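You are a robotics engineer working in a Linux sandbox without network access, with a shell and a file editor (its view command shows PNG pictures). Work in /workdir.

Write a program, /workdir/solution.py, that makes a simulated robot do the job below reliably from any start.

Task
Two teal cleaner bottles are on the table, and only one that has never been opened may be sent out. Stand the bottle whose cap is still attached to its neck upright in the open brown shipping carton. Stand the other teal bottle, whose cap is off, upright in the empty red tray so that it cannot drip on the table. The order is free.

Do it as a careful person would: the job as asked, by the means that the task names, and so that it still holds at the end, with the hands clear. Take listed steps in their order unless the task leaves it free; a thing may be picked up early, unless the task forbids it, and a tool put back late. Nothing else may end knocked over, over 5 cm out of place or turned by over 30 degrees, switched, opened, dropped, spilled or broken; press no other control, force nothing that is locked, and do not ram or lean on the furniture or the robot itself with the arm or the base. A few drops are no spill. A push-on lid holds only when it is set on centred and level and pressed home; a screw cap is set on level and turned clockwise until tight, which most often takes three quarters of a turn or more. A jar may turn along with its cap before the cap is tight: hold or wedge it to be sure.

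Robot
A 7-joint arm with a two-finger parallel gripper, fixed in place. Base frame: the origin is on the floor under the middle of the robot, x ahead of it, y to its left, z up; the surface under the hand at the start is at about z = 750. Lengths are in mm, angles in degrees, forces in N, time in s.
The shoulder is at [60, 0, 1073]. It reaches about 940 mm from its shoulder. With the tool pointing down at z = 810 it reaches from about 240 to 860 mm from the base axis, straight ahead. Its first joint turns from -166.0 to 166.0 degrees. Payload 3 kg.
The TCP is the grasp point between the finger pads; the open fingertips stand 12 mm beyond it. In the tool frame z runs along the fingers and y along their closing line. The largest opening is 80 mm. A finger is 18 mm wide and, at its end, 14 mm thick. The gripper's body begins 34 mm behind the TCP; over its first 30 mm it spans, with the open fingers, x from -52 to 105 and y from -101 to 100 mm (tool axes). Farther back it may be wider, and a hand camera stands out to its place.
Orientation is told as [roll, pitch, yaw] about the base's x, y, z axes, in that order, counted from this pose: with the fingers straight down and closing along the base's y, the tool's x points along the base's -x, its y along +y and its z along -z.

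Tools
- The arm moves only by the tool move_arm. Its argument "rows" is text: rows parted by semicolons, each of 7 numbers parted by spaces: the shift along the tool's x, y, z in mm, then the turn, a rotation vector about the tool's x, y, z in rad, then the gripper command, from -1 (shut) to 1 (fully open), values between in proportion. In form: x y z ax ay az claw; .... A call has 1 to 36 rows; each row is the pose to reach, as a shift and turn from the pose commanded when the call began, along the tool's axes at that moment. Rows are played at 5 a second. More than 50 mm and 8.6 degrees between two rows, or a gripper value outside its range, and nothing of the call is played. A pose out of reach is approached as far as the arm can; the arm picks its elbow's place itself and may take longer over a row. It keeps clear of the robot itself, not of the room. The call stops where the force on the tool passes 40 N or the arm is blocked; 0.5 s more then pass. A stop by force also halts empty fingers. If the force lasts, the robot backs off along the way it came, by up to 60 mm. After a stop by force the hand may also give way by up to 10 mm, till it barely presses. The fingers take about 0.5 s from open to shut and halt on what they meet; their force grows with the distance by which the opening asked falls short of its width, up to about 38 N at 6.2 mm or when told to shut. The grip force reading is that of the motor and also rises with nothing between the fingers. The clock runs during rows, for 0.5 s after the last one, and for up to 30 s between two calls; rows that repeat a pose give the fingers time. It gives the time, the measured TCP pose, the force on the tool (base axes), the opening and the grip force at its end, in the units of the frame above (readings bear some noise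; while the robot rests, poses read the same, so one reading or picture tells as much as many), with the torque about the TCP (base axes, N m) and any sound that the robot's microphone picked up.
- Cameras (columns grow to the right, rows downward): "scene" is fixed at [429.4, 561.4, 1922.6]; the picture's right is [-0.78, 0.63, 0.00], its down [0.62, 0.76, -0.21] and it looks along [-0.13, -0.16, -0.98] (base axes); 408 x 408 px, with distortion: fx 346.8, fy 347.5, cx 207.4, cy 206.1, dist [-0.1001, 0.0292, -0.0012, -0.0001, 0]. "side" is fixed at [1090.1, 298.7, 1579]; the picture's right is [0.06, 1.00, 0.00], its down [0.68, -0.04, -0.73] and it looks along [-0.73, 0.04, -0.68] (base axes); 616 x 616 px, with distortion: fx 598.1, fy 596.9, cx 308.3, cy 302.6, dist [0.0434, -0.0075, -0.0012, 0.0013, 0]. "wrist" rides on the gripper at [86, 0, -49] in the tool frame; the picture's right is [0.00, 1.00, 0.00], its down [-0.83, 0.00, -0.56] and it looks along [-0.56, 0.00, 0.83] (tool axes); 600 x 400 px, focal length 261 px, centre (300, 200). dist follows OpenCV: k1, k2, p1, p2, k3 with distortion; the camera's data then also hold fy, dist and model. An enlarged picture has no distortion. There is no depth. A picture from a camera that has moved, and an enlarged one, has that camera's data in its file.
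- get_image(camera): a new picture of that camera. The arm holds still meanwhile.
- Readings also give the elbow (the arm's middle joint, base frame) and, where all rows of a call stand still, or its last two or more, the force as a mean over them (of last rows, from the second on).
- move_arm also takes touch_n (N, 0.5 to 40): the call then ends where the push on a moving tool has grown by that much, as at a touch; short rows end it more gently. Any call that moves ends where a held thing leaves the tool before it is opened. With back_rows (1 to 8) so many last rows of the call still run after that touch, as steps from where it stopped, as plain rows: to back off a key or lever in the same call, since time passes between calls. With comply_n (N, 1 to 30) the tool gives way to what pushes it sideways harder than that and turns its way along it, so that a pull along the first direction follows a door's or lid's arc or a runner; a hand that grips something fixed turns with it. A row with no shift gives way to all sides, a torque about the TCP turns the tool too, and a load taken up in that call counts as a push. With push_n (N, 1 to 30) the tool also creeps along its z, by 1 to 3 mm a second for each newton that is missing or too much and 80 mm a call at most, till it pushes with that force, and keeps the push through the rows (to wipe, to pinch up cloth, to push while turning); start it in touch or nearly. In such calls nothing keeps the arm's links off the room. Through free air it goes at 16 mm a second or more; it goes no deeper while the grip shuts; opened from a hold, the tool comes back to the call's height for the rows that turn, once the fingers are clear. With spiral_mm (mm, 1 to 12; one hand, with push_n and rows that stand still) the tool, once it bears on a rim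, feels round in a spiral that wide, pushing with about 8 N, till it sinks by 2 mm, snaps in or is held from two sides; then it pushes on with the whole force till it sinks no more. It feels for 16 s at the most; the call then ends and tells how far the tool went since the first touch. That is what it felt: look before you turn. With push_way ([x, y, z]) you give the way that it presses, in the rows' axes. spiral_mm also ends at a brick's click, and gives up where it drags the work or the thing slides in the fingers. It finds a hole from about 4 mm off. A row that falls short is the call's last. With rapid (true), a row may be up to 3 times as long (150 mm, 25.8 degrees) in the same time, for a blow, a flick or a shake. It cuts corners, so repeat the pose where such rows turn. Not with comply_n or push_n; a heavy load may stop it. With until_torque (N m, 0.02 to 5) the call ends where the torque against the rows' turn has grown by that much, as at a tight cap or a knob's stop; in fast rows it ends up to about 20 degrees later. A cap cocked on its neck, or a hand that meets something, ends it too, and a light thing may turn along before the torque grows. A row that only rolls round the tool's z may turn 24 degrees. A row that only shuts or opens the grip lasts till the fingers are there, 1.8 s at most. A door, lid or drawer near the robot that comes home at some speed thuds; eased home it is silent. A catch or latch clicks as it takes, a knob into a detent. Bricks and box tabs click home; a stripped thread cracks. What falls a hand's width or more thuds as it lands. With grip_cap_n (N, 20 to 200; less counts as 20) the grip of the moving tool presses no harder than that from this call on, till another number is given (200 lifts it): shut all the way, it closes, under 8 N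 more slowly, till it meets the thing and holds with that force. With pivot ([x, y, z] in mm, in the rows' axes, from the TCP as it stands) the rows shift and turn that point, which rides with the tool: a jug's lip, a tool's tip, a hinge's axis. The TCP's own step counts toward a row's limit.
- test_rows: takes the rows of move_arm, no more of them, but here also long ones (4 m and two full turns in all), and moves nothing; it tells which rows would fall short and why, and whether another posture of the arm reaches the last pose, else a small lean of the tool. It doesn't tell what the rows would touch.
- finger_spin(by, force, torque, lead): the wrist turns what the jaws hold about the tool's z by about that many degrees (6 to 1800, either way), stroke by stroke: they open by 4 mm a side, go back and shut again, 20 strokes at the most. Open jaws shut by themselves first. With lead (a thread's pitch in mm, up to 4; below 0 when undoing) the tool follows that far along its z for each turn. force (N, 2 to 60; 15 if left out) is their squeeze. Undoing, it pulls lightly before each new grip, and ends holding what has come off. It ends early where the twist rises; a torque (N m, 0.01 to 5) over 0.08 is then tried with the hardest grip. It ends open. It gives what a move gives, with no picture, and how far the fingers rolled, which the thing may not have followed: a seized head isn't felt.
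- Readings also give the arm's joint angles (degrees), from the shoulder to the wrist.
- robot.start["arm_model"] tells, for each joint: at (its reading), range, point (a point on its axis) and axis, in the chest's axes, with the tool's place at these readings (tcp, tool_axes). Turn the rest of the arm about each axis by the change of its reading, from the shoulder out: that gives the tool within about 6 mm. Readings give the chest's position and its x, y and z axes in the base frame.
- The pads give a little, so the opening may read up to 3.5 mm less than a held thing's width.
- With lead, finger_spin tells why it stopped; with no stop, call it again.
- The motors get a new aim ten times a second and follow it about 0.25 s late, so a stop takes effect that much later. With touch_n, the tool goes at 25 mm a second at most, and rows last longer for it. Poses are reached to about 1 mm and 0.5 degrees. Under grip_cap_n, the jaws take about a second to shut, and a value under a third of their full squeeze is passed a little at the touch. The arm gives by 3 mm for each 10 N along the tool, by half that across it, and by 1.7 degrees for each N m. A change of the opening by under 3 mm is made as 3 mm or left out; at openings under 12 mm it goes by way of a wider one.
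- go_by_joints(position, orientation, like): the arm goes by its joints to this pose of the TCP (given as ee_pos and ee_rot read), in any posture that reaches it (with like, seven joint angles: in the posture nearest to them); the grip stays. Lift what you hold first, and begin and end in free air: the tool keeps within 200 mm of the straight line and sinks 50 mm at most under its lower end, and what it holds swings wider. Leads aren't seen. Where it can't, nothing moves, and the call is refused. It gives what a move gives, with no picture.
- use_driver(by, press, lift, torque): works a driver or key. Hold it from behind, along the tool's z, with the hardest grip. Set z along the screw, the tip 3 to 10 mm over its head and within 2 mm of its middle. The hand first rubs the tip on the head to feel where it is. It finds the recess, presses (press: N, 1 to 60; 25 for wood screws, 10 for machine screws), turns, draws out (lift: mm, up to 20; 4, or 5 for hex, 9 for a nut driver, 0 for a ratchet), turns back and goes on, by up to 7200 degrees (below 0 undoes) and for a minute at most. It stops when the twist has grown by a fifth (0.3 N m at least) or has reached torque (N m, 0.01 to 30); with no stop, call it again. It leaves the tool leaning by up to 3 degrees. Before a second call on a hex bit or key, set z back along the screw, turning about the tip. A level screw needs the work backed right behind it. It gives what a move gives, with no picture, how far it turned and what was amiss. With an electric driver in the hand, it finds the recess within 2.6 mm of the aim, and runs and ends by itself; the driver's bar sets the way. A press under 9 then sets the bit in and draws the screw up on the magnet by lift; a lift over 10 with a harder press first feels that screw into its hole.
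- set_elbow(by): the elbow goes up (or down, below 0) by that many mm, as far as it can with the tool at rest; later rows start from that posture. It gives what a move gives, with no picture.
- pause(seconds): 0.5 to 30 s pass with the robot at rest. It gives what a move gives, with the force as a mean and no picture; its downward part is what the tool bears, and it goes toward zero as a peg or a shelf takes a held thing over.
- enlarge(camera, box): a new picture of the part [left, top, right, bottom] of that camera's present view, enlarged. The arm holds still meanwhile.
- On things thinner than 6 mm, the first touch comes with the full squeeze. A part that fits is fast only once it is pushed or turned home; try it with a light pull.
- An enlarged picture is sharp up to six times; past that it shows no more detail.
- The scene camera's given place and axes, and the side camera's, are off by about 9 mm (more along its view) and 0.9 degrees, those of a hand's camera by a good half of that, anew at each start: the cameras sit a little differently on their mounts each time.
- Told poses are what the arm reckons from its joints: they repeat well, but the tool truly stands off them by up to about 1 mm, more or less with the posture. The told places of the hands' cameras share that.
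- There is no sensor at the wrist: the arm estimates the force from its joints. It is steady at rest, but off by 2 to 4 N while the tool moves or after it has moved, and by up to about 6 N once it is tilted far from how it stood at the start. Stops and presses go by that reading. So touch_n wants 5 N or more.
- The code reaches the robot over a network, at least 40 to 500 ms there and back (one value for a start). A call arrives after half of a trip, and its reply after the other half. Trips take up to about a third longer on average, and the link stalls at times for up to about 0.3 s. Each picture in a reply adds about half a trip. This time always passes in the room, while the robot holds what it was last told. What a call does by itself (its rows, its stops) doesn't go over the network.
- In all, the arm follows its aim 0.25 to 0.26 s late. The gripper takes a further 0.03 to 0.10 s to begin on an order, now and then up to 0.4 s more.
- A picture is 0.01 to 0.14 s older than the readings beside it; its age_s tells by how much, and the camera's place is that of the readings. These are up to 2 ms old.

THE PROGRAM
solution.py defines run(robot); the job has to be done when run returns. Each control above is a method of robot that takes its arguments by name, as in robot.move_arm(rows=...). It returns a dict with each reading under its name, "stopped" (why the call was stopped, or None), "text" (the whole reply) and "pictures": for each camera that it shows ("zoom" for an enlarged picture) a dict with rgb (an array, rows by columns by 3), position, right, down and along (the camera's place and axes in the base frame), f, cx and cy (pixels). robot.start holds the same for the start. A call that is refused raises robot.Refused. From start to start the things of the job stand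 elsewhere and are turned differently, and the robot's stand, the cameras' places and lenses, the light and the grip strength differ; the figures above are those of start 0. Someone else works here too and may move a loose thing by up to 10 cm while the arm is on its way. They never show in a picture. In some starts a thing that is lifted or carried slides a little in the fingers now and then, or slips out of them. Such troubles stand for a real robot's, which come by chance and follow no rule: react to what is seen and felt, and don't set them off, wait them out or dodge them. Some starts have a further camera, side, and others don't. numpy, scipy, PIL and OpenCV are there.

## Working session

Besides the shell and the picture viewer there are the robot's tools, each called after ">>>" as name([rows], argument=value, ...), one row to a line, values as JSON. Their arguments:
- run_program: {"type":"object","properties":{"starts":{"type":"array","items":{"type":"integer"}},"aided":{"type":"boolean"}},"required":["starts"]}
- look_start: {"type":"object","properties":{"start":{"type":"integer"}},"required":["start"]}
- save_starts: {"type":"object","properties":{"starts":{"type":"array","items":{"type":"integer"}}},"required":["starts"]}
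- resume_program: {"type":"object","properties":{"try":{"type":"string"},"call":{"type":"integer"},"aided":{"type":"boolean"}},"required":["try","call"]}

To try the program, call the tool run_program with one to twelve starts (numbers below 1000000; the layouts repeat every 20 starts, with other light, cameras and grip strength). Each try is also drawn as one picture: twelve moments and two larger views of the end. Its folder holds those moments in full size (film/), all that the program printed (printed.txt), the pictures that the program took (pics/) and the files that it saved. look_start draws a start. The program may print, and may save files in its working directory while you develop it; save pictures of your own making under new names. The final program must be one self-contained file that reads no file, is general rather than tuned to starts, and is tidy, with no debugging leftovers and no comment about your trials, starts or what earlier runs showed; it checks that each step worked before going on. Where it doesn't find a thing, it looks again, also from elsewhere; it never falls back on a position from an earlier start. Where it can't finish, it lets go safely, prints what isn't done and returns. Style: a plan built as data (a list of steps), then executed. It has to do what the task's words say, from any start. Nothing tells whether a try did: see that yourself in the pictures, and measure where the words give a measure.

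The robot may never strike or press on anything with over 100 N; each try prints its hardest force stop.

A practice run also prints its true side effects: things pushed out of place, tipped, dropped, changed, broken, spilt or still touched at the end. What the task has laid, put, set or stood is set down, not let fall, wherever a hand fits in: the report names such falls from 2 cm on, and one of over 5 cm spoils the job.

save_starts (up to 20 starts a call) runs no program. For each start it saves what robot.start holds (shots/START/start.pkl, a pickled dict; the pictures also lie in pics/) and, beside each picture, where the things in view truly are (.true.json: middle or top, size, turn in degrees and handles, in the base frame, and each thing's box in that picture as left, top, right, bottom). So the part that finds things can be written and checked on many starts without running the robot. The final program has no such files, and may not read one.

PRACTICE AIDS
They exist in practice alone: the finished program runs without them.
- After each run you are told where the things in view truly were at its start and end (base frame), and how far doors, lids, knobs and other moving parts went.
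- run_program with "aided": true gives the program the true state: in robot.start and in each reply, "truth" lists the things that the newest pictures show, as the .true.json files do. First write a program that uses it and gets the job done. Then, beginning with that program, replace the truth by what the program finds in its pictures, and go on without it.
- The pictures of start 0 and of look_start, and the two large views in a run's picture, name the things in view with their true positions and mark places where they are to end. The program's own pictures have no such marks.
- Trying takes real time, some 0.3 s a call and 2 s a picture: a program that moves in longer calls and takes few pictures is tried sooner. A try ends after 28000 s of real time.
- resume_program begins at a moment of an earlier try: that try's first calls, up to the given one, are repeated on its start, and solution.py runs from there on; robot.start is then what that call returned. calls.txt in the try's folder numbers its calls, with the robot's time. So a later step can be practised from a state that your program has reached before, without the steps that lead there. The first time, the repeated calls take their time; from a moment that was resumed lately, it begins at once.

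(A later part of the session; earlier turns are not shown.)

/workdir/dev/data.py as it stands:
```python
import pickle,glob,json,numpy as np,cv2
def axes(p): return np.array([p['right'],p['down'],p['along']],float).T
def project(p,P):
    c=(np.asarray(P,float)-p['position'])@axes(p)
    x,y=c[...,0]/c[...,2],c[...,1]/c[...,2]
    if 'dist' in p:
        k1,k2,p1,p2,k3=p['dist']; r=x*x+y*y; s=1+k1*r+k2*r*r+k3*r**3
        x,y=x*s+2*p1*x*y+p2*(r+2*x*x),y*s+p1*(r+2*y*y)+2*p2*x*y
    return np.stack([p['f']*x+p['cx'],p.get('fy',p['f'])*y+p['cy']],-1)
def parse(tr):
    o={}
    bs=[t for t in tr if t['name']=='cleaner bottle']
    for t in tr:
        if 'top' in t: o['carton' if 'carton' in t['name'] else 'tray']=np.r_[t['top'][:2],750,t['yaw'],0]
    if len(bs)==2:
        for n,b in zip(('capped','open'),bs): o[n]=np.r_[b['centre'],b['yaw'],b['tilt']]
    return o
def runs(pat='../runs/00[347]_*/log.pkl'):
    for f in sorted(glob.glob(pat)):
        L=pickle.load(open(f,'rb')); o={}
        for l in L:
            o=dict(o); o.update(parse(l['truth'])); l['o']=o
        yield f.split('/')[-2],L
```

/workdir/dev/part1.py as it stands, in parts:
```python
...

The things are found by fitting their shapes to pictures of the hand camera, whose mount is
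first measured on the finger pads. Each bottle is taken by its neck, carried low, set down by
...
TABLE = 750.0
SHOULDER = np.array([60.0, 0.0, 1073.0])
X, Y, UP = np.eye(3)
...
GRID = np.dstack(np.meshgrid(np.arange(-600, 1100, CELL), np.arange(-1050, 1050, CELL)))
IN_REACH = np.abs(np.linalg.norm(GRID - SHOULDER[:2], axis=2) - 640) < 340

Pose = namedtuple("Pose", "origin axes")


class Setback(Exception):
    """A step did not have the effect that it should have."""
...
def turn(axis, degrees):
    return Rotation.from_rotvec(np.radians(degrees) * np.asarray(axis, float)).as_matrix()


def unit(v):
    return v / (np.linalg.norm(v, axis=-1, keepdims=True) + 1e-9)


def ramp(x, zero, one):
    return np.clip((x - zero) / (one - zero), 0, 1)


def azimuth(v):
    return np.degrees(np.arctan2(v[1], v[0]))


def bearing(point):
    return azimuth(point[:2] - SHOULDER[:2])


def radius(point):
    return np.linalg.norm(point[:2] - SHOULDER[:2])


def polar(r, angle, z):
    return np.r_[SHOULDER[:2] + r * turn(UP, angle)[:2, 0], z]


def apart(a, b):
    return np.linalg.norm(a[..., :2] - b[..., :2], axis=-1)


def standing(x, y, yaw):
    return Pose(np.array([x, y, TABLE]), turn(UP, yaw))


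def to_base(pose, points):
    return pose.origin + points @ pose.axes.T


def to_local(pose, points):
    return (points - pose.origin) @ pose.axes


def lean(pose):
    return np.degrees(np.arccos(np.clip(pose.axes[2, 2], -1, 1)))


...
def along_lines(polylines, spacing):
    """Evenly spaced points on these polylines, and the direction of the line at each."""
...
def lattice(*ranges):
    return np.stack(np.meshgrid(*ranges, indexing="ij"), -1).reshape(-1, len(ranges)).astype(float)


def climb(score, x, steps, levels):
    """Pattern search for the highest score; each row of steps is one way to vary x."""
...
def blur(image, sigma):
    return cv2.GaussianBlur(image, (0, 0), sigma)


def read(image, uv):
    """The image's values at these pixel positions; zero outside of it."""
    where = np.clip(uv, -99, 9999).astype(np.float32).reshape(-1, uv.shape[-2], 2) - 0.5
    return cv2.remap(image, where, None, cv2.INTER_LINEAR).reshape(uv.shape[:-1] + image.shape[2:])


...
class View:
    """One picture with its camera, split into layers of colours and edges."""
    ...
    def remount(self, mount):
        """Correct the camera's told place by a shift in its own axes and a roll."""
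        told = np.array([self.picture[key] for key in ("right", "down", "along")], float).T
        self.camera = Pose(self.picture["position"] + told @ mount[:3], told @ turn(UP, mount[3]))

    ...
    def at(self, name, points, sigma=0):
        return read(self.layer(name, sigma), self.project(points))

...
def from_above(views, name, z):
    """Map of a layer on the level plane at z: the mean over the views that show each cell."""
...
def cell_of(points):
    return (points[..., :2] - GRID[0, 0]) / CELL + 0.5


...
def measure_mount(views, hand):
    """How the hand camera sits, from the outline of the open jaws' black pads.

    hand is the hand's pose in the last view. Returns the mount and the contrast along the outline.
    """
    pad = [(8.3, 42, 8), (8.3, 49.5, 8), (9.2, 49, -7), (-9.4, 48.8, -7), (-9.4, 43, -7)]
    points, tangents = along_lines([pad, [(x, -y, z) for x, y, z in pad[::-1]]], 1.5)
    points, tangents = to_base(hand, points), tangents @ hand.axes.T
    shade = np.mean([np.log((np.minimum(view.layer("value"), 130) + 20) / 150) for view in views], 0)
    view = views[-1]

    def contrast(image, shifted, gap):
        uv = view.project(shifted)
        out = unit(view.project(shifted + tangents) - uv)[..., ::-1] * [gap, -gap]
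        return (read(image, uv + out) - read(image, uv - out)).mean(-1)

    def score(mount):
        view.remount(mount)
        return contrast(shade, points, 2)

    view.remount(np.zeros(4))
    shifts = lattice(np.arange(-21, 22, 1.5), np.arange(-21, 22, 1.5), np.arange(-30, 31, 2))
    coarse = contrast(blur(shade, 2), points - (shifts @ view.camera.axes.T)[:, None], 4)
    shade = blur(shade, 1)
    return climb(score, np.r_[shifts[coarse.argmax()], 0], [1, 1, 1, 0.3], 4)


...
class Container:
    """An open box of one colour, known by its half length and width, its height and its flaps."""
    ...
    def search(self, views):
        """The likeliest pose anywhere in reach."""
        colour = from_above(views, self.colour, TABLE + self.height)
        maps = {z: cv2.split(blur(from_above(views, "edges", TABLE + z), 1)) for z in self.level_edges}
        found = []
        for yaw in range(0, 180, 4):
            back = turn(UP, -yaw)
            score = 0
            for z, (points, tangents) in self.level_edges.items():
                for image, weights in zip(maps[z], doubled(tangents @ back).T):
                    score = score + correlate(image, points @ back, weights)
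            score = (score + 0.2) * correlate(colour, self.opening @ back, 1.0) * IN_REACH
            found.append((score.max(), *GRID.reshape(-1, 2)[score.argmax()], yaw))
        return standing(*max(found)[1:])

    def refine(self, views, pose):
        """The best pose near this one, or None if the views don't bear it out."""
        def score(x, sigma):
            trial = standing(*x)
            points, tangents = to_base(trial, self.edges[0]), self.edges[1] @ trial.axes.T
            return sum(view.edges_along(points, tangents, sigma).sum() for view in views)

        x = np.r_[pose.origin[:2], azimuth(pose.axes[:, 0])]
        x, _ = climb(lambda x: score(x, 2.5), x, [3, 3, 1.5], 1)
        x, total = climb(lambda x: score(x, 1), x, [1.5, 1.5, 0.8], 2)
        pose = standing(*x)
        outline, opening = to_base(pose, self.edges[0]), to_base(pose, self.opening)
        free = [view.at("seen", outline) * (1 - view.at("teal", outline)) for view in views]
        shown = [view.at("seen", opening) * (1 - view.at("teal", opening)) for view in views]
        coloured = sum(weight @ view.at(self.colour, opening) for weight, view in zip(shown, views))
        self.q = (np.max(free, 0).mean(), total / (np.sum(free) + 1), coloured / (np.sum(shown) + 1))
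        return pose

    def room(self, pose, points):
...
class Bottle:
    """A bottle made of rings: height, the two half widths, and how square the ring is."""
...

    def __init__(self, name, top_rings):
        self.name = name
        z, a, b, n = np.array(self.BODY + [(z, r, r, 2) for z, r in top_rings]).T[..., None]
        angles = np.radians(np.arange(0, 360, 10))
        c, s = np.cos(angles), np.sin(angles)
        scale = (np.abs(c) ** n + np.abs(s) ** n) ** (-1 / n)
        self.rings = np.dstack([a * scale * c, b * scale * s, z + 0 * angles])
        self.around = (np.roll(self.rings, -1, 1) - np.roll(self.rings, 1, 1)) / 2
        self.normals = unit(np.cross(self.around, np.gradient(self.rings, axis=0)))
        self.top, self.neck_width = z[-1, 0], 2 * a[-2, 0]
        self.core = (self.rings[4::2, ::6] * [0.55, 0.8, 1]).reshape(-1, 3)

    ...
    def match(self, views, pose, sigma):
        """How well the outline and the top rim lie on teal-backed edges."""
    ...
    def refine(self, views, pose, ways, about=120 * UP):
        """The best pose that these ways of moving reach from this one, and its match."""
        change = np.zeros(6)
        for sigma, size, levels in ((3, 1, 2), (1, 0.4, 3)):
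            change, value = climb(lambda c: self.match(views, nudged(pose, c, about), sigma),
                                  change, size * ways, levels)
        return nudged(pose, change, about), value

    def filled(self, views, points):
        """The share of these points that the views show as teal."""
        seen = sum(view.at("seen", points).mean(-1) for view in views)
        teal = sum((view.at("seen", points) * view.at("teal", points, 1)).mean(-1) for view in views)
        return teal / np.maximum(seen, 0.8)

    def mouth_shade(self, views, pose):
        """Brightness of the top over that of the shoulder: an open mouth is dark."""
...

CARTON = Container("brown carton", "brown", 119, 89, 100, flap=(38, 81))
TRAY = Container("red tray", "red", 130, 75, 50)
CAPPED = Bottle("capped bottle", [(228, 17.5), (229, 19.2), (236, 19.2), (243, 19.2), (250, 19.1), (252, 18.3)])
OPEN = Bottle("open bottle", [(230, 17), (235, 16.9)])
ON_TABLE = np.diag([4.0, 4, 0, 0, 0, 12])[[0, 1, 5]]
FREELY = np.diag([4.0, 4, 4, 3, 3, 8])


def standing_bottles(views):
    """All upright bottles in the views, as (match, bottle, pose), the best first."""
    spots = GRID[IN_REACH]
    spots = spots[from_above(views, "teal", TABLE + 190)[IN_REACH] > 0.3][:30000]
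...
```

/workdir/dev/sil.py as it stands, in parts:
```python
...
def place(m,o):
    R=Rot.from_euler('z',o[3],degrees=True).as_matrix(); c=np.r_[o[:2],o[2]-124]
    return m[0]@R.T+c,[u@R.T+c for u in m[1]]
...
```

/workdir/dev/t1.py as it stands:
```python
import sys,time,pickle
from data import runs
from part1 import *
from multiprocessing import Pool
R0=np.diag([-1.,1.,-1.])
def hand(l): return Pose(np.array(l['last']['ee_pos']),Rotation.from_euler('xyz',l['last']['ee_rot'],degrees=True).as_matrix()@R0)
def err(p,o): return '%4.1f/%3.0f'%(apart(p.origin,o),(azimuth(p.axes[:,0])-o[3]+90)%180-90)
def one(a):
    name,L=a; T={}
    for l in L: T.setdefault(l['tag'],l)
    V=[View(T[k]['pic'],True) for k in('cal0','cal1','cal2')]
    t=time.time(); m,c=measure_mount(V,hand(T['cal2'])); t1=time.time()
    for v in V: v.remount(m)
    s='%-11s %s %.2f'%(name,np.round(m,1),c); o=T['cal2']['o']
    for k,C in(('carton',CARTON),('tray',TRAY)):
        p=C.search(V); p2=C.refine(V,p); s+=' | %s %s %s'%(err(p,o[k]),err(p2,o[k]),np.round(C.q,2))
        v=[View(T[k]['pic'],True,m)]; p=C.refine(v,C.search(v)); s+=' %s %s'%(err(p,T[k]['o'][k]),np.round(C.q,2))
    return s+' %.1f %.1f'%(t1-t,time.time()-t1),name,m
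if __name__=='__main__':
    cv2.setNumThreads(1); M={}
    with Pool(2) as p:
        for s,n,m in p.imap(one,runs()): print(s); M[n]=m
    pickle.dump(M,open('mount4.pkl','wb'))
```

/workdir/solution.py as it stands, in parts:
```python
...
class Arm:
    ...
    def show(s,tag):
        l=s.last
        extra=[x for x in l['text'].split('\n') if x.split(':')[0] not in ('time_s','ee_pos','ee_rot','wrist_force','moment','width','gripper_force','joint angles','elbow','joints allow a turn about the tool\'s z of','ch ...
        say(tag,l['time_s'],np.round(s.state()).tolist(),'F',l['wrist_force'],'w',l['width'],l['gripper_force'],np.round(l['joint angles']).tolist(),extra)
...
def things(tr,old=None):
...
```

```bash
cd /workdir/dev; cat > t2.py <<'E'
from t1 import *
M=pickle.load(open('mount4.pkl','rb'))
def one(a):
    name,L=a; T={}; m=M[name]
    for l in L: T.setdefault(l['tag'],l)
    V=[View(T[k]['pic'],True,m) for k in('cal0','cal1','cal2')]; o=T['cal2']['o']
    t=time.time(); F=standing_bottles(V); s='%-11s %.0fs'%(name[4:],time.time()-t)
    for k,B in(('capped',CAPPED),('open',OPEN)):
        near=[f for f in F if apart(f[2].origin,o[k])<15]
        own=[f for f in near if f[1] is B]; oth=[f for f in near if f[1] is not B]
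        if not own: s+=' | MISS'; continue
        f=own[0]; s+=' | %s m%.2f/%.2f sh%.2f'%(err(f[2],o[k]),f[0],oth[0][0] if oth else 0,B.mouth_shade(V,f[2]))
        v=[View(T[k+'_pre']['pic'],True,m)]; p,val=B.refine(v,f[2],ON_TABLE); d=hand(T[k+'_pre']).axes.T@(p.origin-np.r_[T[k+'_pre']['o'][k][:2],750])
        O=OPEN if B is CAPPED else CAPPED
        s+=' pre %4.1f,%4.1f m%.2f/%.2f sh%.2f'%(d[0],d[1],val,O.refine(v,p,ON_TABLE)[1],B.mouth_shade(v,p))
    far=[f[0] for f in F if min(apart(f[2].origin,o[k]) for k in('capped','open'))>=15]
    s+=' far %.2f'%max(far+[0])
    for C,k in((CARTON,'tray'),(TRAY,'carton')):
        v=[View(T[k]['pic'],True,m)]; p=C.refine(v,C.search(v)); 
        if apart(p.origin,o['carton' if C is CARTON else 'tray'])>20: s+=' %s'%np.round(C.q,1)
    return s
if __name__=='__main__':
    cv2.setNumThreads(1)
    with Pool(2) as p:
        for s in p.imap(one,runs()): print(s)
E
python3 t2.py
```

```text
start0      2s |  0.6/  1 m1.27/0.89 sh0.98 pre -1.1, 1.4 m1.31/0.78 sh1.10 |  1.3/ -1 m1.50/0.83 sh0.26 pre -0.4, 0.7 m1.34/0.43 sh0.14 far 0.00 [0.8 0.3 0.4] [0.6 0.5 0.3]
start11     2s |  3.1/  5 m1.00/0.93 sh1.01 pre -2.3, 0.2 m1.27/0.65 sh1.24 |  2.7/  1 m1.07/0.82 sh0.15 pre -1.8, 0.8 m1.36/0.60 sh0.18 far 0.45 [0.7 0.1 0.5] [0.7 0.5 0.3]
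start14     2s |  3.9/  0 m1.13/0.90 sh0.99 pre -0.6, 1.3 m1.34/0.67 sh1.22 |  2.0/  0 m1.28/0.65 sh0.40 pre -1.0, 0.4 m1.56/0.68 sh0.14 far 0.00 [0.8 0.2 0.9] [1.  0.4 0.1]
start1      2s |  1.8/ -3 m1.10/0.79 sh0.96 pre -0.7, 0.5 m1.28/0.78 sh1.31 |  1.6/ -3 m1.24/0.71 sh0.42 pre  0.1,-0.1 m1.68/0.59 sh0.13 far 0.00 [0.7 0.2 0.8] [0.6 0.5 0.4]
start2      2s |  2.2/  1 m1.18/0.70 sh0.98 pre -2.1, 0.5 m1.27/0.77 sh1.06 |  3.3/  0 m1.35/0.65 sh0.40 pre -0.8,-0.6 m1.46/0.57 sh0.10 far 0.00 [0.7 0.2 0.6] [1.  0.2 0.1]
start20     2s |  1.9/  2 m1.18/0.77 sh0.97 pre -1.0, 0.5 m1.38/0.76 sh1.08 |  2.7/ -0 m1.46/0.77 sh0.30 pre -0.4, 0.1 m1.33/0.43 sh0.14 far 0.00 [0.8 0.3 0.5] [0.7 0.4 0.4]
start3      2s |  2.1/  1 m1.09/0.88 sh0.98 pre -1.0, 0.7 m1.34/0.65 sh1.16 |  1.6/ -2 m1.31/0.63 sh0.34 pre -0.1,-0.2 m1.45/0.42 sh0.11 far 0.00 [0.7 0.3 0.4] [0.5 0.5 0.3]
start4      2s |  2.4/  1 m1.11/0.67 sh1.03 pre -2.0, 0.7 m1.05/0.61 sh1.26 |  2.0/ -5 m1.21/0.55 sh0.43 pre -0.5, 0.7 m1.39/0.42 sh0.10 far 0.00 [0.8 0.3 0.8] [0.9 0.4 0.2]
start5      2s |  1.0/  3 m1.30/0.71 sh1.01 pre -2.1, 0.5 m1.27/0.72 sh1.07 |  0.9/ -1 m1.44/0.69 sh0.31 pre -0.7, 0.6 m1.26/0.39 sh0.13 far 0.47 [0.7 0.2 0.8] [0.6 0.5 0.3]
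start6      2s |  0.4/ -2 m1.08/0.67 sh0.94 pre -0.4, 0.4 m1.27/0.67 sh1.04 |  3.3/  3 m1.19/0.59 sh0.39 pre -1.1,-0.8 m1.33/0.40 sh0.10 far 0.00 [0.6 0.1 0.7] [0.6 0.5 0.4]
start7      2s |  0.6/  2 m0.99/0.75 sh0.98 pre -2.2, 0.7 m1.19/0.69 sh1.23 |  1.4/  7 m1.01/0.45 sh0.30 pre -0.3,-0.7 m1.41/0.43 sh0.07 far 0.31 [0.8 0.2 0.8] [1.  0.3 0.1]
start10     1s |  1.0/  1 m1.18/0.83 sh0.95 pre -1.0, 0.6 m1.23/0.64 sh1.36 |  0.9/ -1 m1.34/0.74 sh0.22 pre -0.5, 0.6 m1.21/0.36 sh0.17 far 0.00 [0.6 0.3 1. ] [0.5 0.5 0.6]
start12     2s |  2.3/  2 m1.24/0.88 sh0.97 pre -1.2, 1.1 m1.20/0.70 sh1.61 |  0.7/  0 m1.54/0.70 sh0.18 pre -0.6, 0.1 m1.23/0.53 sh0.23 far 0.52 [0.7 0.3 0.6] [0.4 0.7 0.2]
start13     2s |  0.9/  4 m1.47/0.79 sh1.00 pre -0.5, 0.3 m1.11/0.75 sh0.91 |  0.9/  6 m1.82/0.94 sh0.30 pre -0.6,-0.9 m1.57/0.62 sh0.10 far 0.00 [0.8 0.2 0.9] [0.8 0.2 0.4]
start15     2s |  3.5/  1 m1.07/0.87 sh0.97 pre -1.7,-0.1 m1.17/0.62 sh1.22 |  3.8/ -1 m1.06/0.67 sh0.31 pre -1.4,-1.4 m1.28/0.42 sh0.10 far 0.00 [0.8 0.3 0.7] [0.8 0.4 0.1]
start16     2s |  2.0/ -1 m1.32/0.88 sh1.02 pre -2.0, 0.8 m1.32/0.59 sh1.22 |  0.7/  1 m1.30/0.73 sh0.33 pre -1.4,-0.5 m1.17/0.55 sh0.13 far 0.50 [0.8 0.3 1. ] [0.5 0.6 0.3]
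start17     2s |  1.6/ -1 m1.09/0.63 sh1.03 pre -1.6, 0.9 m1.18/0.57 sh1.51 |  3.8/  3 m1.29/0.70 sh0.38 pre -1.2, 0.3 m1.40/0.53 sh0.09 far 0.38 [0.8 0.2 1. ] [0.5 0.6 0.3]
start18     2s |  1.7/  0 m1.18/1.04 sh1.06 pre -1.1, 0.4 m1.13/0.70 sh1.37 |  0.4/ -0 m1.27/0.78 sh0.25 pre  0.4,-0.1 m1.35/0.45 sh0.09 far 0.00 [0.8 0.2 0.6] [0.6 0.5 0.3]
start19     2s |  0.2/  1 m1.22/0.94 sh1.01 pre -1.2, 0.3 m1.24/0.60 sh1.07 |  1.0/  0 m1.44/0.65 sh0.26 pre  0.1,-0.4 m1.79/0.58 sh0.11 far 0.31 [0.7 0.2 0.8] [0.6 0.5 0.3]
start8      2s |  1.4/ -4 m0.97/0.71 sh0.99 pre -1.4, 0.2 m1.25/0.75 sh1.21 |  4.5/ -5 m0.95/0.00 sh0.35 pre -0.4,-0.2 m1.20/0.47 sh0.13 far 0.63 [0.7 0.2 0.8] [0.8 0.1 0.1]
start9      2s |  1.8/ -2 m1.01/0.67 sh1.01 pre -2.2,-0.3 m1.20/0.67 sh1.28 |  2.3/  2 m1.29/0.61 sh0.17 pre -1.2, 0.2 m1.26/0.60 sh0.11 far 0.37 [0.7 0.1 0.7] [0.5 0.5 0.2]
```

```bash
cd /workdir/dev; python3 - <<'E'
s=open('part1.py').read()
s=s.replace("pad = [(8.3, 42, 8), (8.3, 49.5, 8), (9.2, 49, -7), (-9.4, 48.8, -7), (-9.4, 43, -7)]","pad = [(9.1, 42, 8), (9.1, 49.5, 8), (10, 49, -7), (-8.6, 48.8, -7), (-8.6, 43, -7)]")
s=s.replace('''    def refine(self, views, pose):
        """The best pose near this one, or None if the views don't bear it out."""''','''    def confirm(self, views, pose):
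        """The best pose near this one, or None if the views don't bear it out."""''')
s=s.replace('''        self.q = (np.max(free, 0).mean(), total / (np.sum(free) + 1), coloured / (np.sum(shown) + 1))
        return pose
''','''        self.q = (np.max(free, 0).mean(), total / (np.sum(free) + 1), coloured / (np.sum(shown) + 1))  #DEV
        note(self.name, np.round(x), np.round(self.q, 2))  #DEV
        sound = (np.max(free, 0).mean() > 0.45 and total > 0.36 * np.sum(free)
                 and coloured > 0.78 * np.sum(shown) > 8)
        return pose if sound else None
''')
s=s.replace('''        return standing(*max(found)[1:])''','''        return standing(*max(found)[1:]) if max(found)[0] > 0.1 else None''')
a=s.index('CARTON = Container')
s=s[:a].rstrip('\n')+'''

    def is_it(self, views, pose, value):
        """Whether this fit is good, and the top is what this bottle's top should be."""
        shade = self.mouth_shade(views, pose)
        note(self.name, np.round(pose.origin, 1), round(azimuth(pose.axes[:, 0])), round(lean(pose), 1), "match %.2f shade %.2f" % (value, shade))  #DEV
        return value > 0.78 and (shade > 0.62 if self.capped else shade < 0.7)

    def search(self, views):
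        """Where this bottle stands upright in the views, or None."""
        spots = GRID[IN_REACH & (from_above(views, "teal", TABLE + 190) > 0.3)][:30000]
        if not len(spots):
            return None
        fill = self.filled(views, np.c_[spots, np.full(len(spots), TABLE)][:, None] + self.core)
        fits = []
        while len(fits) < 10 and fill.max() > 0.55:
            spot = spots[fill.argmax()]
            fill[apart(spots, spot) < 18] = 0
            rough = [climb(lambda x: self.match(views, standing(*x), 4), [*spot, yaw], [6, 6, 20], 1)
                     for yaw in (0, 60, 120)]
            fits.append(self.refine(views, standing(*max(rough, key=lambda fit: fit[1])[0]), ON_TABLE))
        fits.sort(key=lambda fit: -fit[1])
        return next((pose for pose, value in fits if self.is_it(views, pose, value)), None)

    def confirm(self, views, pose):
        """The best upright pose near this one, or None if the views don't bear it out."""
        pose, value = self.refine(views, standing(*pose.origin[:2], azimuth(pose.axes[:, 0])), ON_TABLE)
        return pose if self.is_it(views, pose, value) else None


CARTON = Container("brown carton", "brown", 119, 89, 100, flap=(38, 81))
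TRAY = Container("red tray", "red", 130, 75, 50)
CAPPED = Bottle("capped bottle", True, [(228, 17.5), (229, 19.2), (236, 19.2), (243, 19.2), (250, 19.1), (252, 18.3)])
OPEN = Bottle("open bottle", False, [(230, 17), (235, 16.9)])
'''
s=s.replace('''    def __init__(self, name, top_rings):
        self.name = name''','''    def __init__(self, name, capped, top_rings):
        self.name, self.capped = name, capped''')
s=s.replace('''        self.core = (self''','''        self.walls = np.vstack([self.rings[:, ::2].reshape(-1, 3), self.rings[-1, ::2] + (251 - self.top) * UP])
        self.core = (self''')
s=s.replace('''Pose = namedtuple("Pose", "origin axes")
''','''ON_TABLE = np.diag([4.0, 4, 0, 0, 0, 12])[[0, 1, 5]]
FREELY = np.diag([4.0, 4, 4, 3, 3, 8])

Pose = namedtuple("Pose", "origin axes")
LOG = open("log.txt", "w")  #DEV
def note(*a): print(*a, file=LOG, flush=True)  #DEV
''')
open('part1.py','w').write(s)
E
cat > part2.py <<'E'


# ---------------------------------------------------------------- the arm

GRIP = 235.0        # height on a bottle at which the pads hold it
CARRY = 74.0        # least height of a carried bottle's foot over the table
TWIST = -15.0       # the usual twist: the hand camera looks back from the far side
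HAND_BOXES = np.array([[(-11, 38, -34), (11, 70, 12)], [(-11, -70, -34), (11, -38, 12)],
                       [(-52, -101, -64), (105, 101, -34)], [(-60, -105, -210), (110, 105, -64)]])


def hand_at(aim):
    """The hand's pose for an aim: x, y, z, twist from the outward bearing, and forward tilt."""
    axes = turn(UP, bearing(aim) + aim[3]) @ turn(Y, -aim[4]) @ np.diag([1.0, -1.0, -1.0])
    return Pose(np.array(aim[:3], float), axes)


def shifted(aim, shift):
    return np.r_[aim[:3] + shift, aim[3:]]


def backed_off(aim, distance):
    return shifted(aim, -distance * hand_at(aim).axes[:, 2])


def stretch(aim):
    """The distance from the shoulder to the wrist."""
    hand = hand_at(aim)
    along = hand.axes[:, 2]
    arm = hand.origin - 207 * along - SHOULDER
    return np.linalg.norm(arm - 88 * unit(arm - (arm @ along) * along))


def hand_clearance(aim, points):
    """The least distance from the open hand to these points and to the table."""
    hand = hand_at(aim)
    middle, half = HAND_BOXES.mean(1), np.ptp(HAND_BOXES, axis=1) / 2
    lowest = (to_base(hand, middle)[:, 2] - half @ np.abs(hand.axes[2])).min()
    outside = (np.abs(to_local(hand, points)[:, None] - middle) - half).max(2)
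    return min(lowest - TABLE, outside.min(initial=999))


class Arm:
    """The arm, its jaws and its camera."""

    def __init__(self, robot):
        self.robot, self.reply = robot, robot.start
        self.opening = 80.0
        self.mount = np.zeros(4)

    @property
    def pose(self):
        turned = Rotation.from_euler("xyz", self.reply["ee_rot"], degrees=True).as_matrix()
        return Pose(np.array(self.reply["ee_pos"], float), turned @ np.diag([-1.0, 1.0, -1.0]))

    @property
    def aim(self):
        origin, axes = self.pose
        heading = azimuth(axes[:, 1]) + 90
        tilt = np.degrees(np.arctan2(axes[:, 2] @ turn(UP, heading)[:, 0], -axes[2, 2]))
        return np.r_[origin, (heading - bearing(origin) + 315) % 360 - 315, tilt]

    @property
    def holding(self):
        return self.opening == 0 and self.reply["width"] > 20

    def play(self, rows, **options):
        """Play rows of shift and turn with the jaws as they are set; returns why it stopped."""
        text = ";".join(" ".join(f"{v:.4f}" for v in (*row, self.opening / 40 - 1)) for row in rows)
        self.reply = self.robot.move_arm(rows=text, **options)
        l = self.reply; note("  ", l["time_s"], np.round(self.aim, 1).tolist(), "F", l["wrist_force"], "w", l["width"], len(rows), str(l["stopped"] or "")[:70], [x for x in l["text"].split("\n") if x.startswith("heard") or "short" in x] or "")  #DEV
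        return self.reply["stopped"]

    def set_jaws(self, opening, rows):
        self.opening = opening
        self.play(np.zeros((rows, 6)))

    def move(self, *aims, pace=40, within=6, **options):
        """Go through these aims at pace mm a row. With touch_n, returns whether it touched."""
        path = np.array([self.aim, *aims], float)
        steps = np.diff(path, axis=0)
        turns = np.hypot(np.diff([bearing(aim) + aim[3] for aim in path]), steps[:, 4])
        effort = np.r_[0, np.cumsum(np.maximum(np.linalg.norm(steps[:, :3], axis=1) / pace, turns / 6) + 1e-6)]
        marks = np.linspace(0, effort[-1], int(np.ceil(effort[-1])) + 1)[1:]
        poses = [hand_at([np.interp(mark, effort, column) for column in path.T]) for mark in [*marks, marks[-1]]]
        size, loaded = (26 if turns.sum() > 150 else 36), self.holding
        for first in range(0, len(poses), size):
            hand = self.pose
            stopped = self.play([np.r_[to_local(hand, origin), Rotation.from_matrix(hand.axes.T @ axes).as_rotvec()]
                                 for origin, axes in poses[first:first + size]], **options)
            if loaded and not self.holding:
                raise Setback("the bottle slipped out of the fingers")
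            if stopped and "touch_n" in options:
                return True
            if stopped:
                raise Setback(f"the arm stopped: {stopped}")
        if np.linalg.norm(self.pose.origin - path[-1, :3]) > within:
            raise Setback("the arm fell short of its aim")
        return False

    def view(self):
        return View(self.robot.get_image(camera="wrist")["pictures"]["wrist"], True, self.mount)

    def rise(self):
        """Bring the hand straight up, clear of the things on the table."""
        aim = self.aim
        if aim[2] < 1100:
            inward = polar(min(radius(aim), 700), bearing(aim), 1130)
            self.move(np.r_[aim[:2], max(aim[2], 1045), aim[3:]], np.r_[inward, aim[3:]], within=40)

    def look_from(self, aim):
        self.rise()
        self.move(aim, within=40)
        return self.view()

    def look_at(self, point):
        r = radius(point)
        tilt = 22 + 0.1 * np.clip(r - 680, 0, 200)
        return self.look_from(np.r_[polar(np.clip(r - 40, 380, 640), bearing(point), 1200), TWIST, tilt])


# ---------------------------------------------------------------- the way to carry a bottle

class Terrain:
    """Heights of the known things, and where the table is bare."""

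    FOOT = np.vstack([OPEN.rings[1, ::2, :2], OPEN.rings[1, ::9, :2] / 2])

    def __init__(self, points, bare):
        heights = np.zeros(GRID.shape[:2], np.float32)
        cells = np.clip(cell_of(points).astype(int), 0, np.array(heights.shape[::-1]) - 1)
        np.maximum.at(heights, (cells[:, 1], cells[:, 0]), points[:, 2] - TABLE)
        self.heights = cv2.dilate(heights, cv2.getStructuringElement(cv2.MORPH_ELLIPSE, (7, 7)))
        self.bare = bare

    def highest_under(self, spots, yaw):
        """The highest thing under a bottle at these spots that keeps this yaw to the bearing."""
        heading = unit(spots - SHOULDER[:2]).view(complex) * np.exp(1j * np.radians(yaw))
        foot = spots.view(complex) + heading * (self.FOOT @ [1, 1j])
        cells = cell_of(np.stack([foot.real, foot.imag], -1))
        return read(self.heights, cells.reshape(len(spots), -1, 2)).reshape(foot.shape).max(-1)

    def route(self, start, goal, yaw):
        """Places for the bottle's foot from start to goal, low and over bare table where it can be.

        yaw is the bottle's yaw counted from the bearing.
        """
        start, goal = start[:2], goal[:2]
        choices = lattice(np.radians(np.arange(0, 360, 10)), np.arange(-160, 161, 40), np.arange(-160, 161, 40))
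        gate = goal + min(200, 0.8 * apart(start, goal)) * np.c_[np.cos(choices[:, 0]), np.sin(choices[:, 0])]
        corners = np.stack(np.broadcast_arrays(start, (start + gate) / 2 + choices[:, 1:], gate, goal), 1)
        share = (np.arange(15)[:, None] + 0.5) / 15
        legs = np.diff(corners, axis=1)[:, :, None]
        spots = (corners[:, :-1, None] + share * legs).reshape(len(corners), -1, 2)
        under = self.highest_under(spots, yaw)
        risk = (1 + 3 * (1 - read(self.bare, cell_of(spots))) + 3 * (under > 20)
                + 0.08 * np.maximum(under - 50, 0) + 20 * (1 - read(IN_REACH.astype(np.float32), cell_of(spots))))
        best = corners[(risk * np.repeat(np.linalg.norm(legs, axis=3)[..., 0], 15, 1)).sum(1).argmin()]
        spots = np.vstack([start, along_lines([best], 6)[0], goal])
        gone = np.r_[0, np.cumsum(apart(spots[1:], spots[:-1]))]
        needed = np.maximum(self.highest_under(spots[None], yaw)[0] + 24, CARRY)
        heights = (needed - 1.5 * np.abs(gone[:, None] - gone)).max(1)
        return np.c_[spots, TABLE + heights]


# ---------------------------------------------------------------- the steps

class Job:
    """What is known about the table, and the steps that a plan is made of."""

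    def __init__(self, robot):
        self.robot, self.arm = robot, Arm(robot)
        self.known = {}
        self.bare = np.ones(GRID.shape[:2], np.float32)
        self.middle = self.arm.pose.origin
        self.held = None        # the bottle's pose in the hand's frame
        self.way = []           # places of the bottle's foot that are still ahead
        self.trail = []         # aims that led here from where the bottle was picked up

    def obstacles(self, bottle):
        return np.vstack([to_base(pose, thing.walls) for thing, pose in self.known.items() if thing is not bottle])

    def sweep(self, point, wide):
        """Views from several places around this point."""
        stations = [(520, 25, 34), (520, 0, 34), (520, -25, 34)]
        if wide:
            stations = [(470, -55, 38), (600, -18, 42), (600, 18, 42), (470, 55, 38), (400, 0, 20)]
        return [self.arm.look_from(np.r_[polar(r, bearing(point) + aside, 1250), TWIST, tilt])
                for r, aside, tilt in stations]

    def find(self, thing):
        """Look closely at the thing where it was last seen, and search wider until it is found."""
        for attempt in range(4):
            lead = self.known.pop(thing, None)
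            if lead:
                views = [self.arm.look_at(lead.origin)]
                pose = self.spot(thing, views, lead)
                if pose and apart(pose.origin, lead.origin) < 50:
                    return views
                if pose:
                    continue
            lead = thing.search(self.sweep(lead.origin if lead else self.middle, wide=attempt % 2))
            if lead:
                self.known[thing] = lead
        raise Setback(f"the {thing.name} was not found")

    def spot(self, thing, views, lead):
        """The thing's pose in these views, at the lead or elsewhere; it is noted as known."""
        pose = thing.confirm(views, lead)
        if not pose:
            lead = thing.search(views)
            pose = lead and thing.confirm(views, lead)
        if pose:
            self.known[thing] = pose
        return pose

    def survey(self):
        """Look over the table, measure the hand camera's mount and note where the things are."""
        fixed = [View(picture, False) for name, picture in self.robot.start["pictures"].items() if name != "wrist"]
        if fixed:
            teal = blur(from_above(fixed, "teal", TABLE + 150), 4) * IN_REACH
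            if teal.max() > 0.2:
                self.middle = GRID[teal > 0.5 * teal.max()].mean(0)
        for wide in (False, True):
            views = self.sweep(self.middle, wide)
            mount, contrast = measure_mount(views, self.arm.pose)
            note("mount", mount, contrast)  #DEV
            if contrast > 0.4:
                break
        else:
            raise Setback("the finger pads were not seen")
        self.arm.mount = mount
        for view in views:
            view.remount(mount)
        self.bare = blur(ramp(from_above(views, "bare", TABLE) + from_above(views, "teal", TABLE), 0, 0.7), 6)
        for thing in (CAPPED, OPEN, CARTON, TRAY):
            lead = thing.search(views)
            if lead:
                self.known[thing] = lead

    def locate(self, bottle, container):
        """Look at the container, then at the bottle and its neighbour."""
        self.find(container)
        views = self.find(bottle)
        other = OPEN if bottle is CAPPED else CAPPED
        if other in self.known and apart(self.known[other].origin, self.known[bottle].origin) < 250:
            self.spot(other, views, self.known[other])

    def choose_grip(self, bottle, container):
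        """The least tilt that reaches the whole way, and a twist that keeps the hand off the rest."""
        pose, points = self.known[bottle], self.obstacles(bottle)
        yaw = azimuth(pose.axes[:, 0]) - bearing(pose.origin)
        way = Terrain(points, self.bare).route(pose.origin, self.known[container].origin, yaw)
        tilt = next((tilt for tilt in range(0, 45, 5)
                     if max(stretch(np.r_[foot + GRIP * UP, TWIST, tilt]) for foot in way[::4]) < 680), 45)
        aims = [np.r_[pose.origin + GRIP * UP, TWIST + more, tilt] for more in (0, 15, -20, -40, -60, -80)]
        return max(aims, key=lambda aim: min(hand_clearance(aim, points), 8))

    def grasp(self, bottle, container):
        """Centre the hand over the bottle by sight, go down and take it by its neck."""
        aim = self.choose_grip(bottle, container)
        for _ in range(4):
            self.arm.move(backed_off(aim, 65))
            pose = self.spot(bottle, [self.arm.view()], self.known[bottle])
            if not pose or apart(pose.origin, aim) > 30:
                raise Setback(f"the {bottle.name} is no longer where it was")
            off, aim[:2] = apart(pose.origin, aim), pose.origin[:2]
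            if off < 6:
                break
        self.arm.move(backed_off(aim, 50), aim, pace=15, within=4)
        self.arm.set_jaws(0, 4)
        if abs(self.arm.reply["width"] - bottle.neck_width) > 3.5:
            raise Setback(f"the fingers did not close on the neck of the {bottle.name}")
        self.note_held(pose)
        self.trail = [aim]

    def note_held(self, pose):
        hand = self.arm.pose
        self.held = Pose(to_local(hand, pose.origin), hand.axes.T @ pose.axes)

    def held_pose(self):
        hand = self.arm.pose
        return Pose(to_base(hand, self.held.origin), hand.axes @ self.held.axes)

    def check_held(self, bottle, views):
        """See how the bottle now sits in the fingers: it may have slid or swung."""
        pose = self.held_pose()
        starts = [Pose(pose.origin - slide * pose.axes[:, 2], pose.axes) for slide in (0, 8, 16)]
        pose, value = max((bottle.refine(views, start, FREELY / 2, about=GRIP * UP) for start in starts),
                          key=lambda fit: fit[1])
        note("held", np.round(pose.origin - self.held_pose().origin, 1), np.round(pose.origin, 1), round(lean(pose), 1), round(value, 2))  #DEV
        if value > 0.5:
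            self.note_held(pose)
        return self.held_pose()

    def aim_for(self, foot, twist, tilt):
        """The aim that brings the held bottle's foot to this place."""
        aim = np.r_[foot, twist, tilt]
        for _ in range(3):
            aim[:3] = foot - hand_at(aim).axes @ self.held.origin
        return aim

    def carry_towards(self, bottle, container, stop_short):
        """Carry the bottle along a fresh route until it is this far from the container's middle."""
        pose, goal = self.held_pose(), self.known[container].origin
        twist, tilt = self.arm.aim[3:]
        yaw = azimuth(pose.axes[:, 0]) - bearing(pose.origin)
        way = Terrain(self.obstacles(bottle), self.bare).route(pose.origin, goal, yaw)
        way = way[:np.flatnonzero(apart(way, goal) >= stop_short).max(initial=0) + 1]
        aims = [self.aim_for(foot, twist, tilt) for foot in way]
        self.trail += aims
        self.arm.move(*aims, pace=20, within=10)

    def carry(self, bottle, container):
        """Carry the bottle up to the container, look at both once more, and go on over its middle."""
        self.carry_towards(bottle, container, 215)
        views = [self.arm.view()]
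        if lean(self.check_held(bottle, views)) > 8:
            raise Setback(f"the {bottle.name} hangs askew")
        if not self.spot(container, views, self.known[container]):
            raise Setback(f"the {container.name} is no longer where it was")
        self.carry_towards(bottle, container, 0)

    def lower(self, bottle, floor):
        """Lower the held bottle until it is felt, and seen, to stand on this floor."""
        height = self.held_pose().origin[2] - floor
        if height > 30:
            self.arm.move(shifted(self.arm.aim, (25 - height) * UP), pace=15, within=10)
        for push in (8, 11, 14):
            height = self.held_pose().origin[2] - floor
            touched = self.arm.move(shifted(self.arm.aim, -(height + 12) * UP), pace=3, within=20, touch_n=push)
            if touched and self.held_pose().origin[2] < floor + 4:
                return
            if self.check_held(bottle, [self.arm.view()]).origin[2] < floor + 5 and touched:
                return
        raise Setback(f"the {bottle.name} does not come to stand")

    def set_down(self, bottle, container):
        self.lower(bottle, TABLE + 3)

    def let_go(self, bottle, container=None):
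        """Open in two stages and draw back, once the bottle is seen to be free of both fingers."""
        arm = self.arm
        pose = self.known[bottle] = self.held_pose()
        for _ in range(4):
            arm.set_jaws(bottle.neck_width + 6, 4)
            arm.set_jaws(80, 2)
            views, across = [arm.view()], arm.pose.axes[:, 1]
            starts = [Pose(pose.origin + aside * across, pose.axes) for aside in (0, -20, 20)]
            fit, _ = max((bottle.refine(views, start, ON_TABLE) for start in starts), key=lambda fit: fit[1])
            note("let go", np.round(to_local(arm.pose, to_base(fit, GRIP * UP)), 1), round(_, 2))  #DEV
            if abs(to_local(arm.pose, to_base(fit, GRIP * UP))[1]) < 14:
                break
            self.rock_free(bottle)
        self.held = None
        arm.move(backed_off(arm.aim, 70), pace=15, within=30)

    def rock_free(self, bottle):
        """A cap clings to a pad: hold the bottle down and rock the hand with the jaws close around it."""
        arm, aim = self.arm, self.arm.aim
        arm.set_jaws(bottle.neck_width + 10, 3)
        swing = 0.12 * np.sin(np.linspace(0, 2 * np.pi, 17))
        arm.play(np.outer(np.r_[np.zeros(5), swing], [0, 0, 0, 1, 0, 0]), push_n=15, push_way=list(-arm.pose.axes[2]))
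        arm.move(shifted(arm.aim, 6 * UP), within=15)
        arm.move(np.r_[aim[:2], arm.aim[2], aim[3:]], within=15)

    def confirm(self, bottle, container):
        """See that the bottle stands upright inside the container."""
        views = self.find(bottle)
        if not self.spot(container, views, self.known.get(container) or self.known[bottle]):
            self.find(container)
        pose = self.known[bottle]
        free = bottle.refine(views, pose, FREELY)[0]
        room = container.room(self.known[container], to_base(pose, bottle.rings[0]))
        note("confirm lean %.1f room %.1f" % (lean(free), room), np.round(free.origin))  #DEV
        if lean(free) > 8 or room < -8:
            raise Setback(f"the {bottle.name} does not stand in the {container.name}")

    def make_safe(self, bottle):
        """After a setback: take a held bottle back, set it down and clear the hand."""
        arm = self.arm
        if self.held and arm.holding:
            here = np.argmin([np.linalg.norm(aim[:3] - arm.pose.origin) for aim in self.trail])
            for action in (lambda: arm.move(*self.trail[max(here, 1):0:-1], pace=20, within=30),
                           lambda: self.lower(bottle, TABLE)):
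                try:
                    action()
                except Setback:
                    continue
        if self.held and arm.holding:
            self.let_go(bottle)
        elif arm.opening < 80:
            if self.held:
                self.known[bottle] = self.held_pose()
            self.held = None
            arm.set_jaws(80, 8)
            arm.move(backed_off(arm.aim, 60), pace=15, within=60)


# ---------------------------------------------------------------- the plan

DELIVERIES = {CAPPED: CARTON, OPEN: TRAY}
MOST_SETBACKS = 12

Step = namedtuple("Step", "action things")


def delivery(bottle):
    actions = (Job.locate, Job.grasp, Job.carry, Job.set_down, Job.let_go, Job.confirm)
    return [Step(action, (bottle, DELIVERIES[bottle])) for action in actions]


def build_plan():
    last_checks = [Step(Job.confirm, pair) for pair in DELIVERIES.items()]
    return [Step(Job.survey, ()), *delivery(CAPPED), *delivery(OPEN), *last_checks[:1]]


def run(robot):
    job, plan = Job(robot), build_plan()
    setbacks, undone = [], []
    while plan:
        step = plan.pop(0)
        note("==", step.action.__name__, [t.name for t in step.things])  #DEV
        try:
            step.action(job, *step.things)
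        except (Setback, robot.Refused) as trouble:
            print(f"{step.action.__name__}: {trouble}")
            note("!!", trouble)  #DEV
            if not step.things:
                undone = list(DELIVERIES)
                break
            bottle = step.things[0]
            try:
                job.make_safe(bottle)
            except (Setback, robot.Refused) as trouble:
                print(f"make_safe: {trouble}")
            while plan and plan[0].things == step.things:
                plan.pop(0)
            setbacks.append(bottle)
            if setbacks.count(bottle) < MOST_SETBACKS:
                plan = delivery(bottle) + plan
            else:
                undone.append(bottle)
                plan = [later for later in plan if later.things != step.things]
    for bottle in undone:
        print(f"Not done: the {bottle.name} does not stand in the {DELIVERIES[bottle].name}.")
    if not undone:
        print("Both bottles stand where they belong.")
E
cat > build.sh <<'E'
#!/bin/bash
cd /workdir/dev
if [ "$1" = final ]; then cat part1.py part2.py | grep -v '#DEV' > ../solution.py; else cat part1.py part2.py $1 > ../solution.py; fi
cat part1.py part2.py > sol.py
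python3 -c "import ast;ast.parse(open('../solution.py').read())"
E
chmod +x build.sh; ./build.sh; cat > t3.py <<'E'
import pickle
from data import runs
import sol
from sol import *
from multiprocessing import Pool
R0=np.diag([-1.,1.,-1.])
def hand(l): return Pose(np.array(l['last']['ee_pos']),Rotation.from_euler('xyz',l['last']['ee_rot'],degrees=True).as_matrix()@R0)
def one(a):
    name,L=a; T={}
    for l in L: T[l['tag']]=l
    m,_=measure_mount([View(T['cal2']['pic'],True)],hand(T['cal2'])); s='%-8s'%name[4:]
    for k,B,C,c in(('capped',CAPPED,CARTON,'carton'),('open',OPEN,TRAY,'tray')):
        for tag in('_over','_low'):
            if k+tag not in T: continue
            l=T[k+tag]; v=[View(l['pic'],True,m)]; h=hand(l); o=l['o'][k]
            pose=Pose(h.origin-237*UP,turn(UP,o[3]+3))
            starts=[Pose(pose.origin-sl*UP,pose.axes) for sl in(0,8,16)]
            p,val=max((B.refine(v,st,FREELY/2,about=GRIP*UP) for st in starts),key=lambda f:f[1])
            d=to_base(p,124*UP)-o[:3]; d=turn(UP,-bearing(o)-TWIST)@d
            s+=' |%3.0f%3.0f%3.0f l%.0f/%.0f m%.1f'%(*d,lean(p),o[4],val)
        l=T[k+'_check']; v=[View(l['pic'],True,m)]; o=l['o'][k]
        p=B.search(v)
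        if p is None: s+=' NONE'; continue
        f=B.refine(v,p,FREELY); cc=C.confirm(v,standing(*l['o'][c][:2],l['o'][c][3]))
        s+=' || e%.0f l%.0f z%.0f m%.1f %s'%(apart(p.origin,o),lean(f[0]),f[0].origin[2]-753,B.match(v,p,1),np.round(C.q,1))
    return s
if __name__=='__main__':
    cv2.setNumThreads(1)
    with Pool(2) as p:
        for s in p.imap(one,runs()): print(s)
E
python3 t3.py
```

```text
start0   || e1 l0 z-3 m1.3 [0.6 0.6 1. ] |-11 26 72 l3/0 m0.4 || e0 l0 z-3 m1.5 [0.8 0.6 1. ]
start11  |  2 -0  2 l1/0 m1.0 |  1 -0  2 l1/0 m0.9 || e3 l0 z-1 m1.3 [0.8 0.6 0.9] | -0 -0  1 l0/0 m1.3 | -1 -0  1 l0/0 m1.2 || e3 l0 z-2 m1.6 [0.7 0.7 0.7]
start14  |  1 -0  1 l0/0 m1.2 |  1 -1  1 l0/0 m1.1 || e2 l0 z1 m1.2 [0.8 0.6 0.9] | -3  0 -0 l1/0 m1.1 | -3 -1 -0 l1/0 m1.0 || e3 l0 z-3 m1.2 [1.  0.6 0.8]
start1   |  3 -2  1 l1/0 m1.1 |  3 -2  1 l1/0 m1.1 || e0 l0 z2 m1.2 [0.8 0.6 0.9] |  0  0 -0 l0/1 m1.1 | -1  1 -1 l0/0 m1.1 NONE
start2   |  2  0  1 l1/0 m1.3 |  0 -0  2 l1/0 m1.2 || e2 l0 z-1 m1.3 [0.8 0.6 0.9] | -1  0 -1 l1/0 m1.2 | -2 -1 -0 l1/0 m1.2 NONE
start20  |  0 -2 -1 l1/0 m1.2 |  1 -2 -0 l1/0 m1.2 || e2 l0 z-1 m1.4 [0.8 0.6 0.9] |  1  0  1 l0/0 m1.0 |  1  1  0 l0/0 m1.0 NONE
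start3   |  2  0  1 l1/1 m1.1 |  3 -0  1 l1/1 m1.1 || e1 l0 z1 m1.3 [0.8 0.5 0.8] |  1 -1 -1 l1/0 m1.0 | -1 -0 -1 l0/0 m1.1 NONE
start4   |  2  0  2 l1/0 m1.2 |  2  0  3 l0/0 m1.2 || e0 l0 z0 m1.4 [0.6 0.6 0.9] |  2 -1  1 l1/0 m1.1 |  1 -1  1 l1/0 m1.0 NONE
start5   |  1 -1  1 l1/0 m0.9 |  0 -1  1 l0/0 m0.9 || e2 l0 z-0 m1.3 [0.8 0.6 0.8] | -0 -1 -1 l0/0 m1.0 |  1 -1 -1 l0/0 m1.1 || e1 l1 z-3 m1.1 [0.6 0.6 0.8]
start6   | -1 -2 -0 l1/0 m1.1 | -1 -2  0 l0/1 m1.1 || e2 l0 z1 m1.3 [0.8 0.5 0.8] |  0 -0 -0 l1/0 m1.1 | -0 -1  0 l1/0 m1.0 || e2 l0 z-5 m1.1 [0.6 0.6 0.9]
start7   |  2 -0  1 l0/0 m1.2 |  3 -0  1 l0/0 m1.2 || e2 l0 z3 m1.2 [0.8 0.5 0.8] |  1  1 -0 l1/0 m1.1 | -1  2  0 l1/0 m1.0 NONE
start10  | -1 -1 -0 l2/0 m1.2 |  0 -1 -0 l2/0 m1.1 || e1 l0 z-2 m1.3 [0.8 0.6 0.9] | -0 -1  0 l0/0 m1.0 | -0 -1  0 l0/0 m1.0 NONE
start12  |  2  0  2 l1/0 m1.2 |  2  0  2 l0/0 m1.1 || e1 l0 z-1 m1.3 [0.8 0.6 0.9] | -3 -2  0 l1/0 m1.2 | -3 -0  0 l1/0 m1.1 || e3 l0 z-3 m1.3 [1.  0.6 0.9]
start13  |  2 -0  1 l1/0 m1.0 |  1  0  1 l1/0 m0.9 || e1 l0 z-2 m1.4 [0.7 0.6 0.9] | -2  2 -0 l1/0 m1.3 | -2 -1  1 l1/0 m1.1 || e4 l0 z-3 m1.5 [0.9 0.6 0.8]
start15  | -1  1  0 l2/0 m1.1 | -1  0 -0 l2/0 m1.0 || e2 l0 z-3 m1.3 [0.6 0.7 0.9] | -0  2  1 l0/0 m1.2 | -0  1  1 l0/0 m1.2 NONE
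start16  |  1 -0  2 l0/0 m1.0 |  1 -0  0 l0/0 m1.0 || e4 l0 z-3 m1.3 [0.8 0.6 0.8] | -5  1 -0 l2/1 m1.2 | -0  2  1 l1/1 m1.2 || e2 l0 z-3 m1.3 [1.  0.6 0.9]
start17  |  1 -1  1 l1/0 m1.2 |  0 -1 -0 l0/0 m1.1 || e3 l0 z-3 m1.2 [0.8 0.5 0.9] | -2  1 -1 l1/0 m1.2 | -1 -0 -0 l1/0 m1.2 || e1 l1 z-1 m1.2 [0.9 0.5 0.8]
start18  |  2 -1  0 l1/1 m1.3 |  2 -1  0 l0/0 m1.3 || e1 l0 z-1 m1.3 [0.8 0.6 0.9] |  2 -0 -0 l1/0 m1.1 |  2  1  0 l0/0 m1.0 NONE
start19  |  0 -1  0 l1/0 m1.2 | -0 -1 -0 l1/0 m1.1 || e1 l0 z-0 m1.3 [0.8 0.6 0.9] |  0  0 -0 l0/1 m1.3 |  0 -0 -0 l0/0 m1.3 NONE
start8   |  3  0  1 l0/0 m0.9 |  3 -0  1 l2/0 m0.8 || e2 l0 z3 m1.2 [0.8 0.6 0.9] |  2 -1  0 l1/0 m1.1 | -1 -0  0 l1/0 m1.0 NONE
start9   |  2  0  1 l1/0 m0.7 |  1  0  1 l1/0 m0.7 || e2 l0 z4 m1.2 [0.8 0.6 0.9] |  1 -0  1 l1/0 m1.1 | -2 -1 -1 l0/0 m0.9 NONE
```

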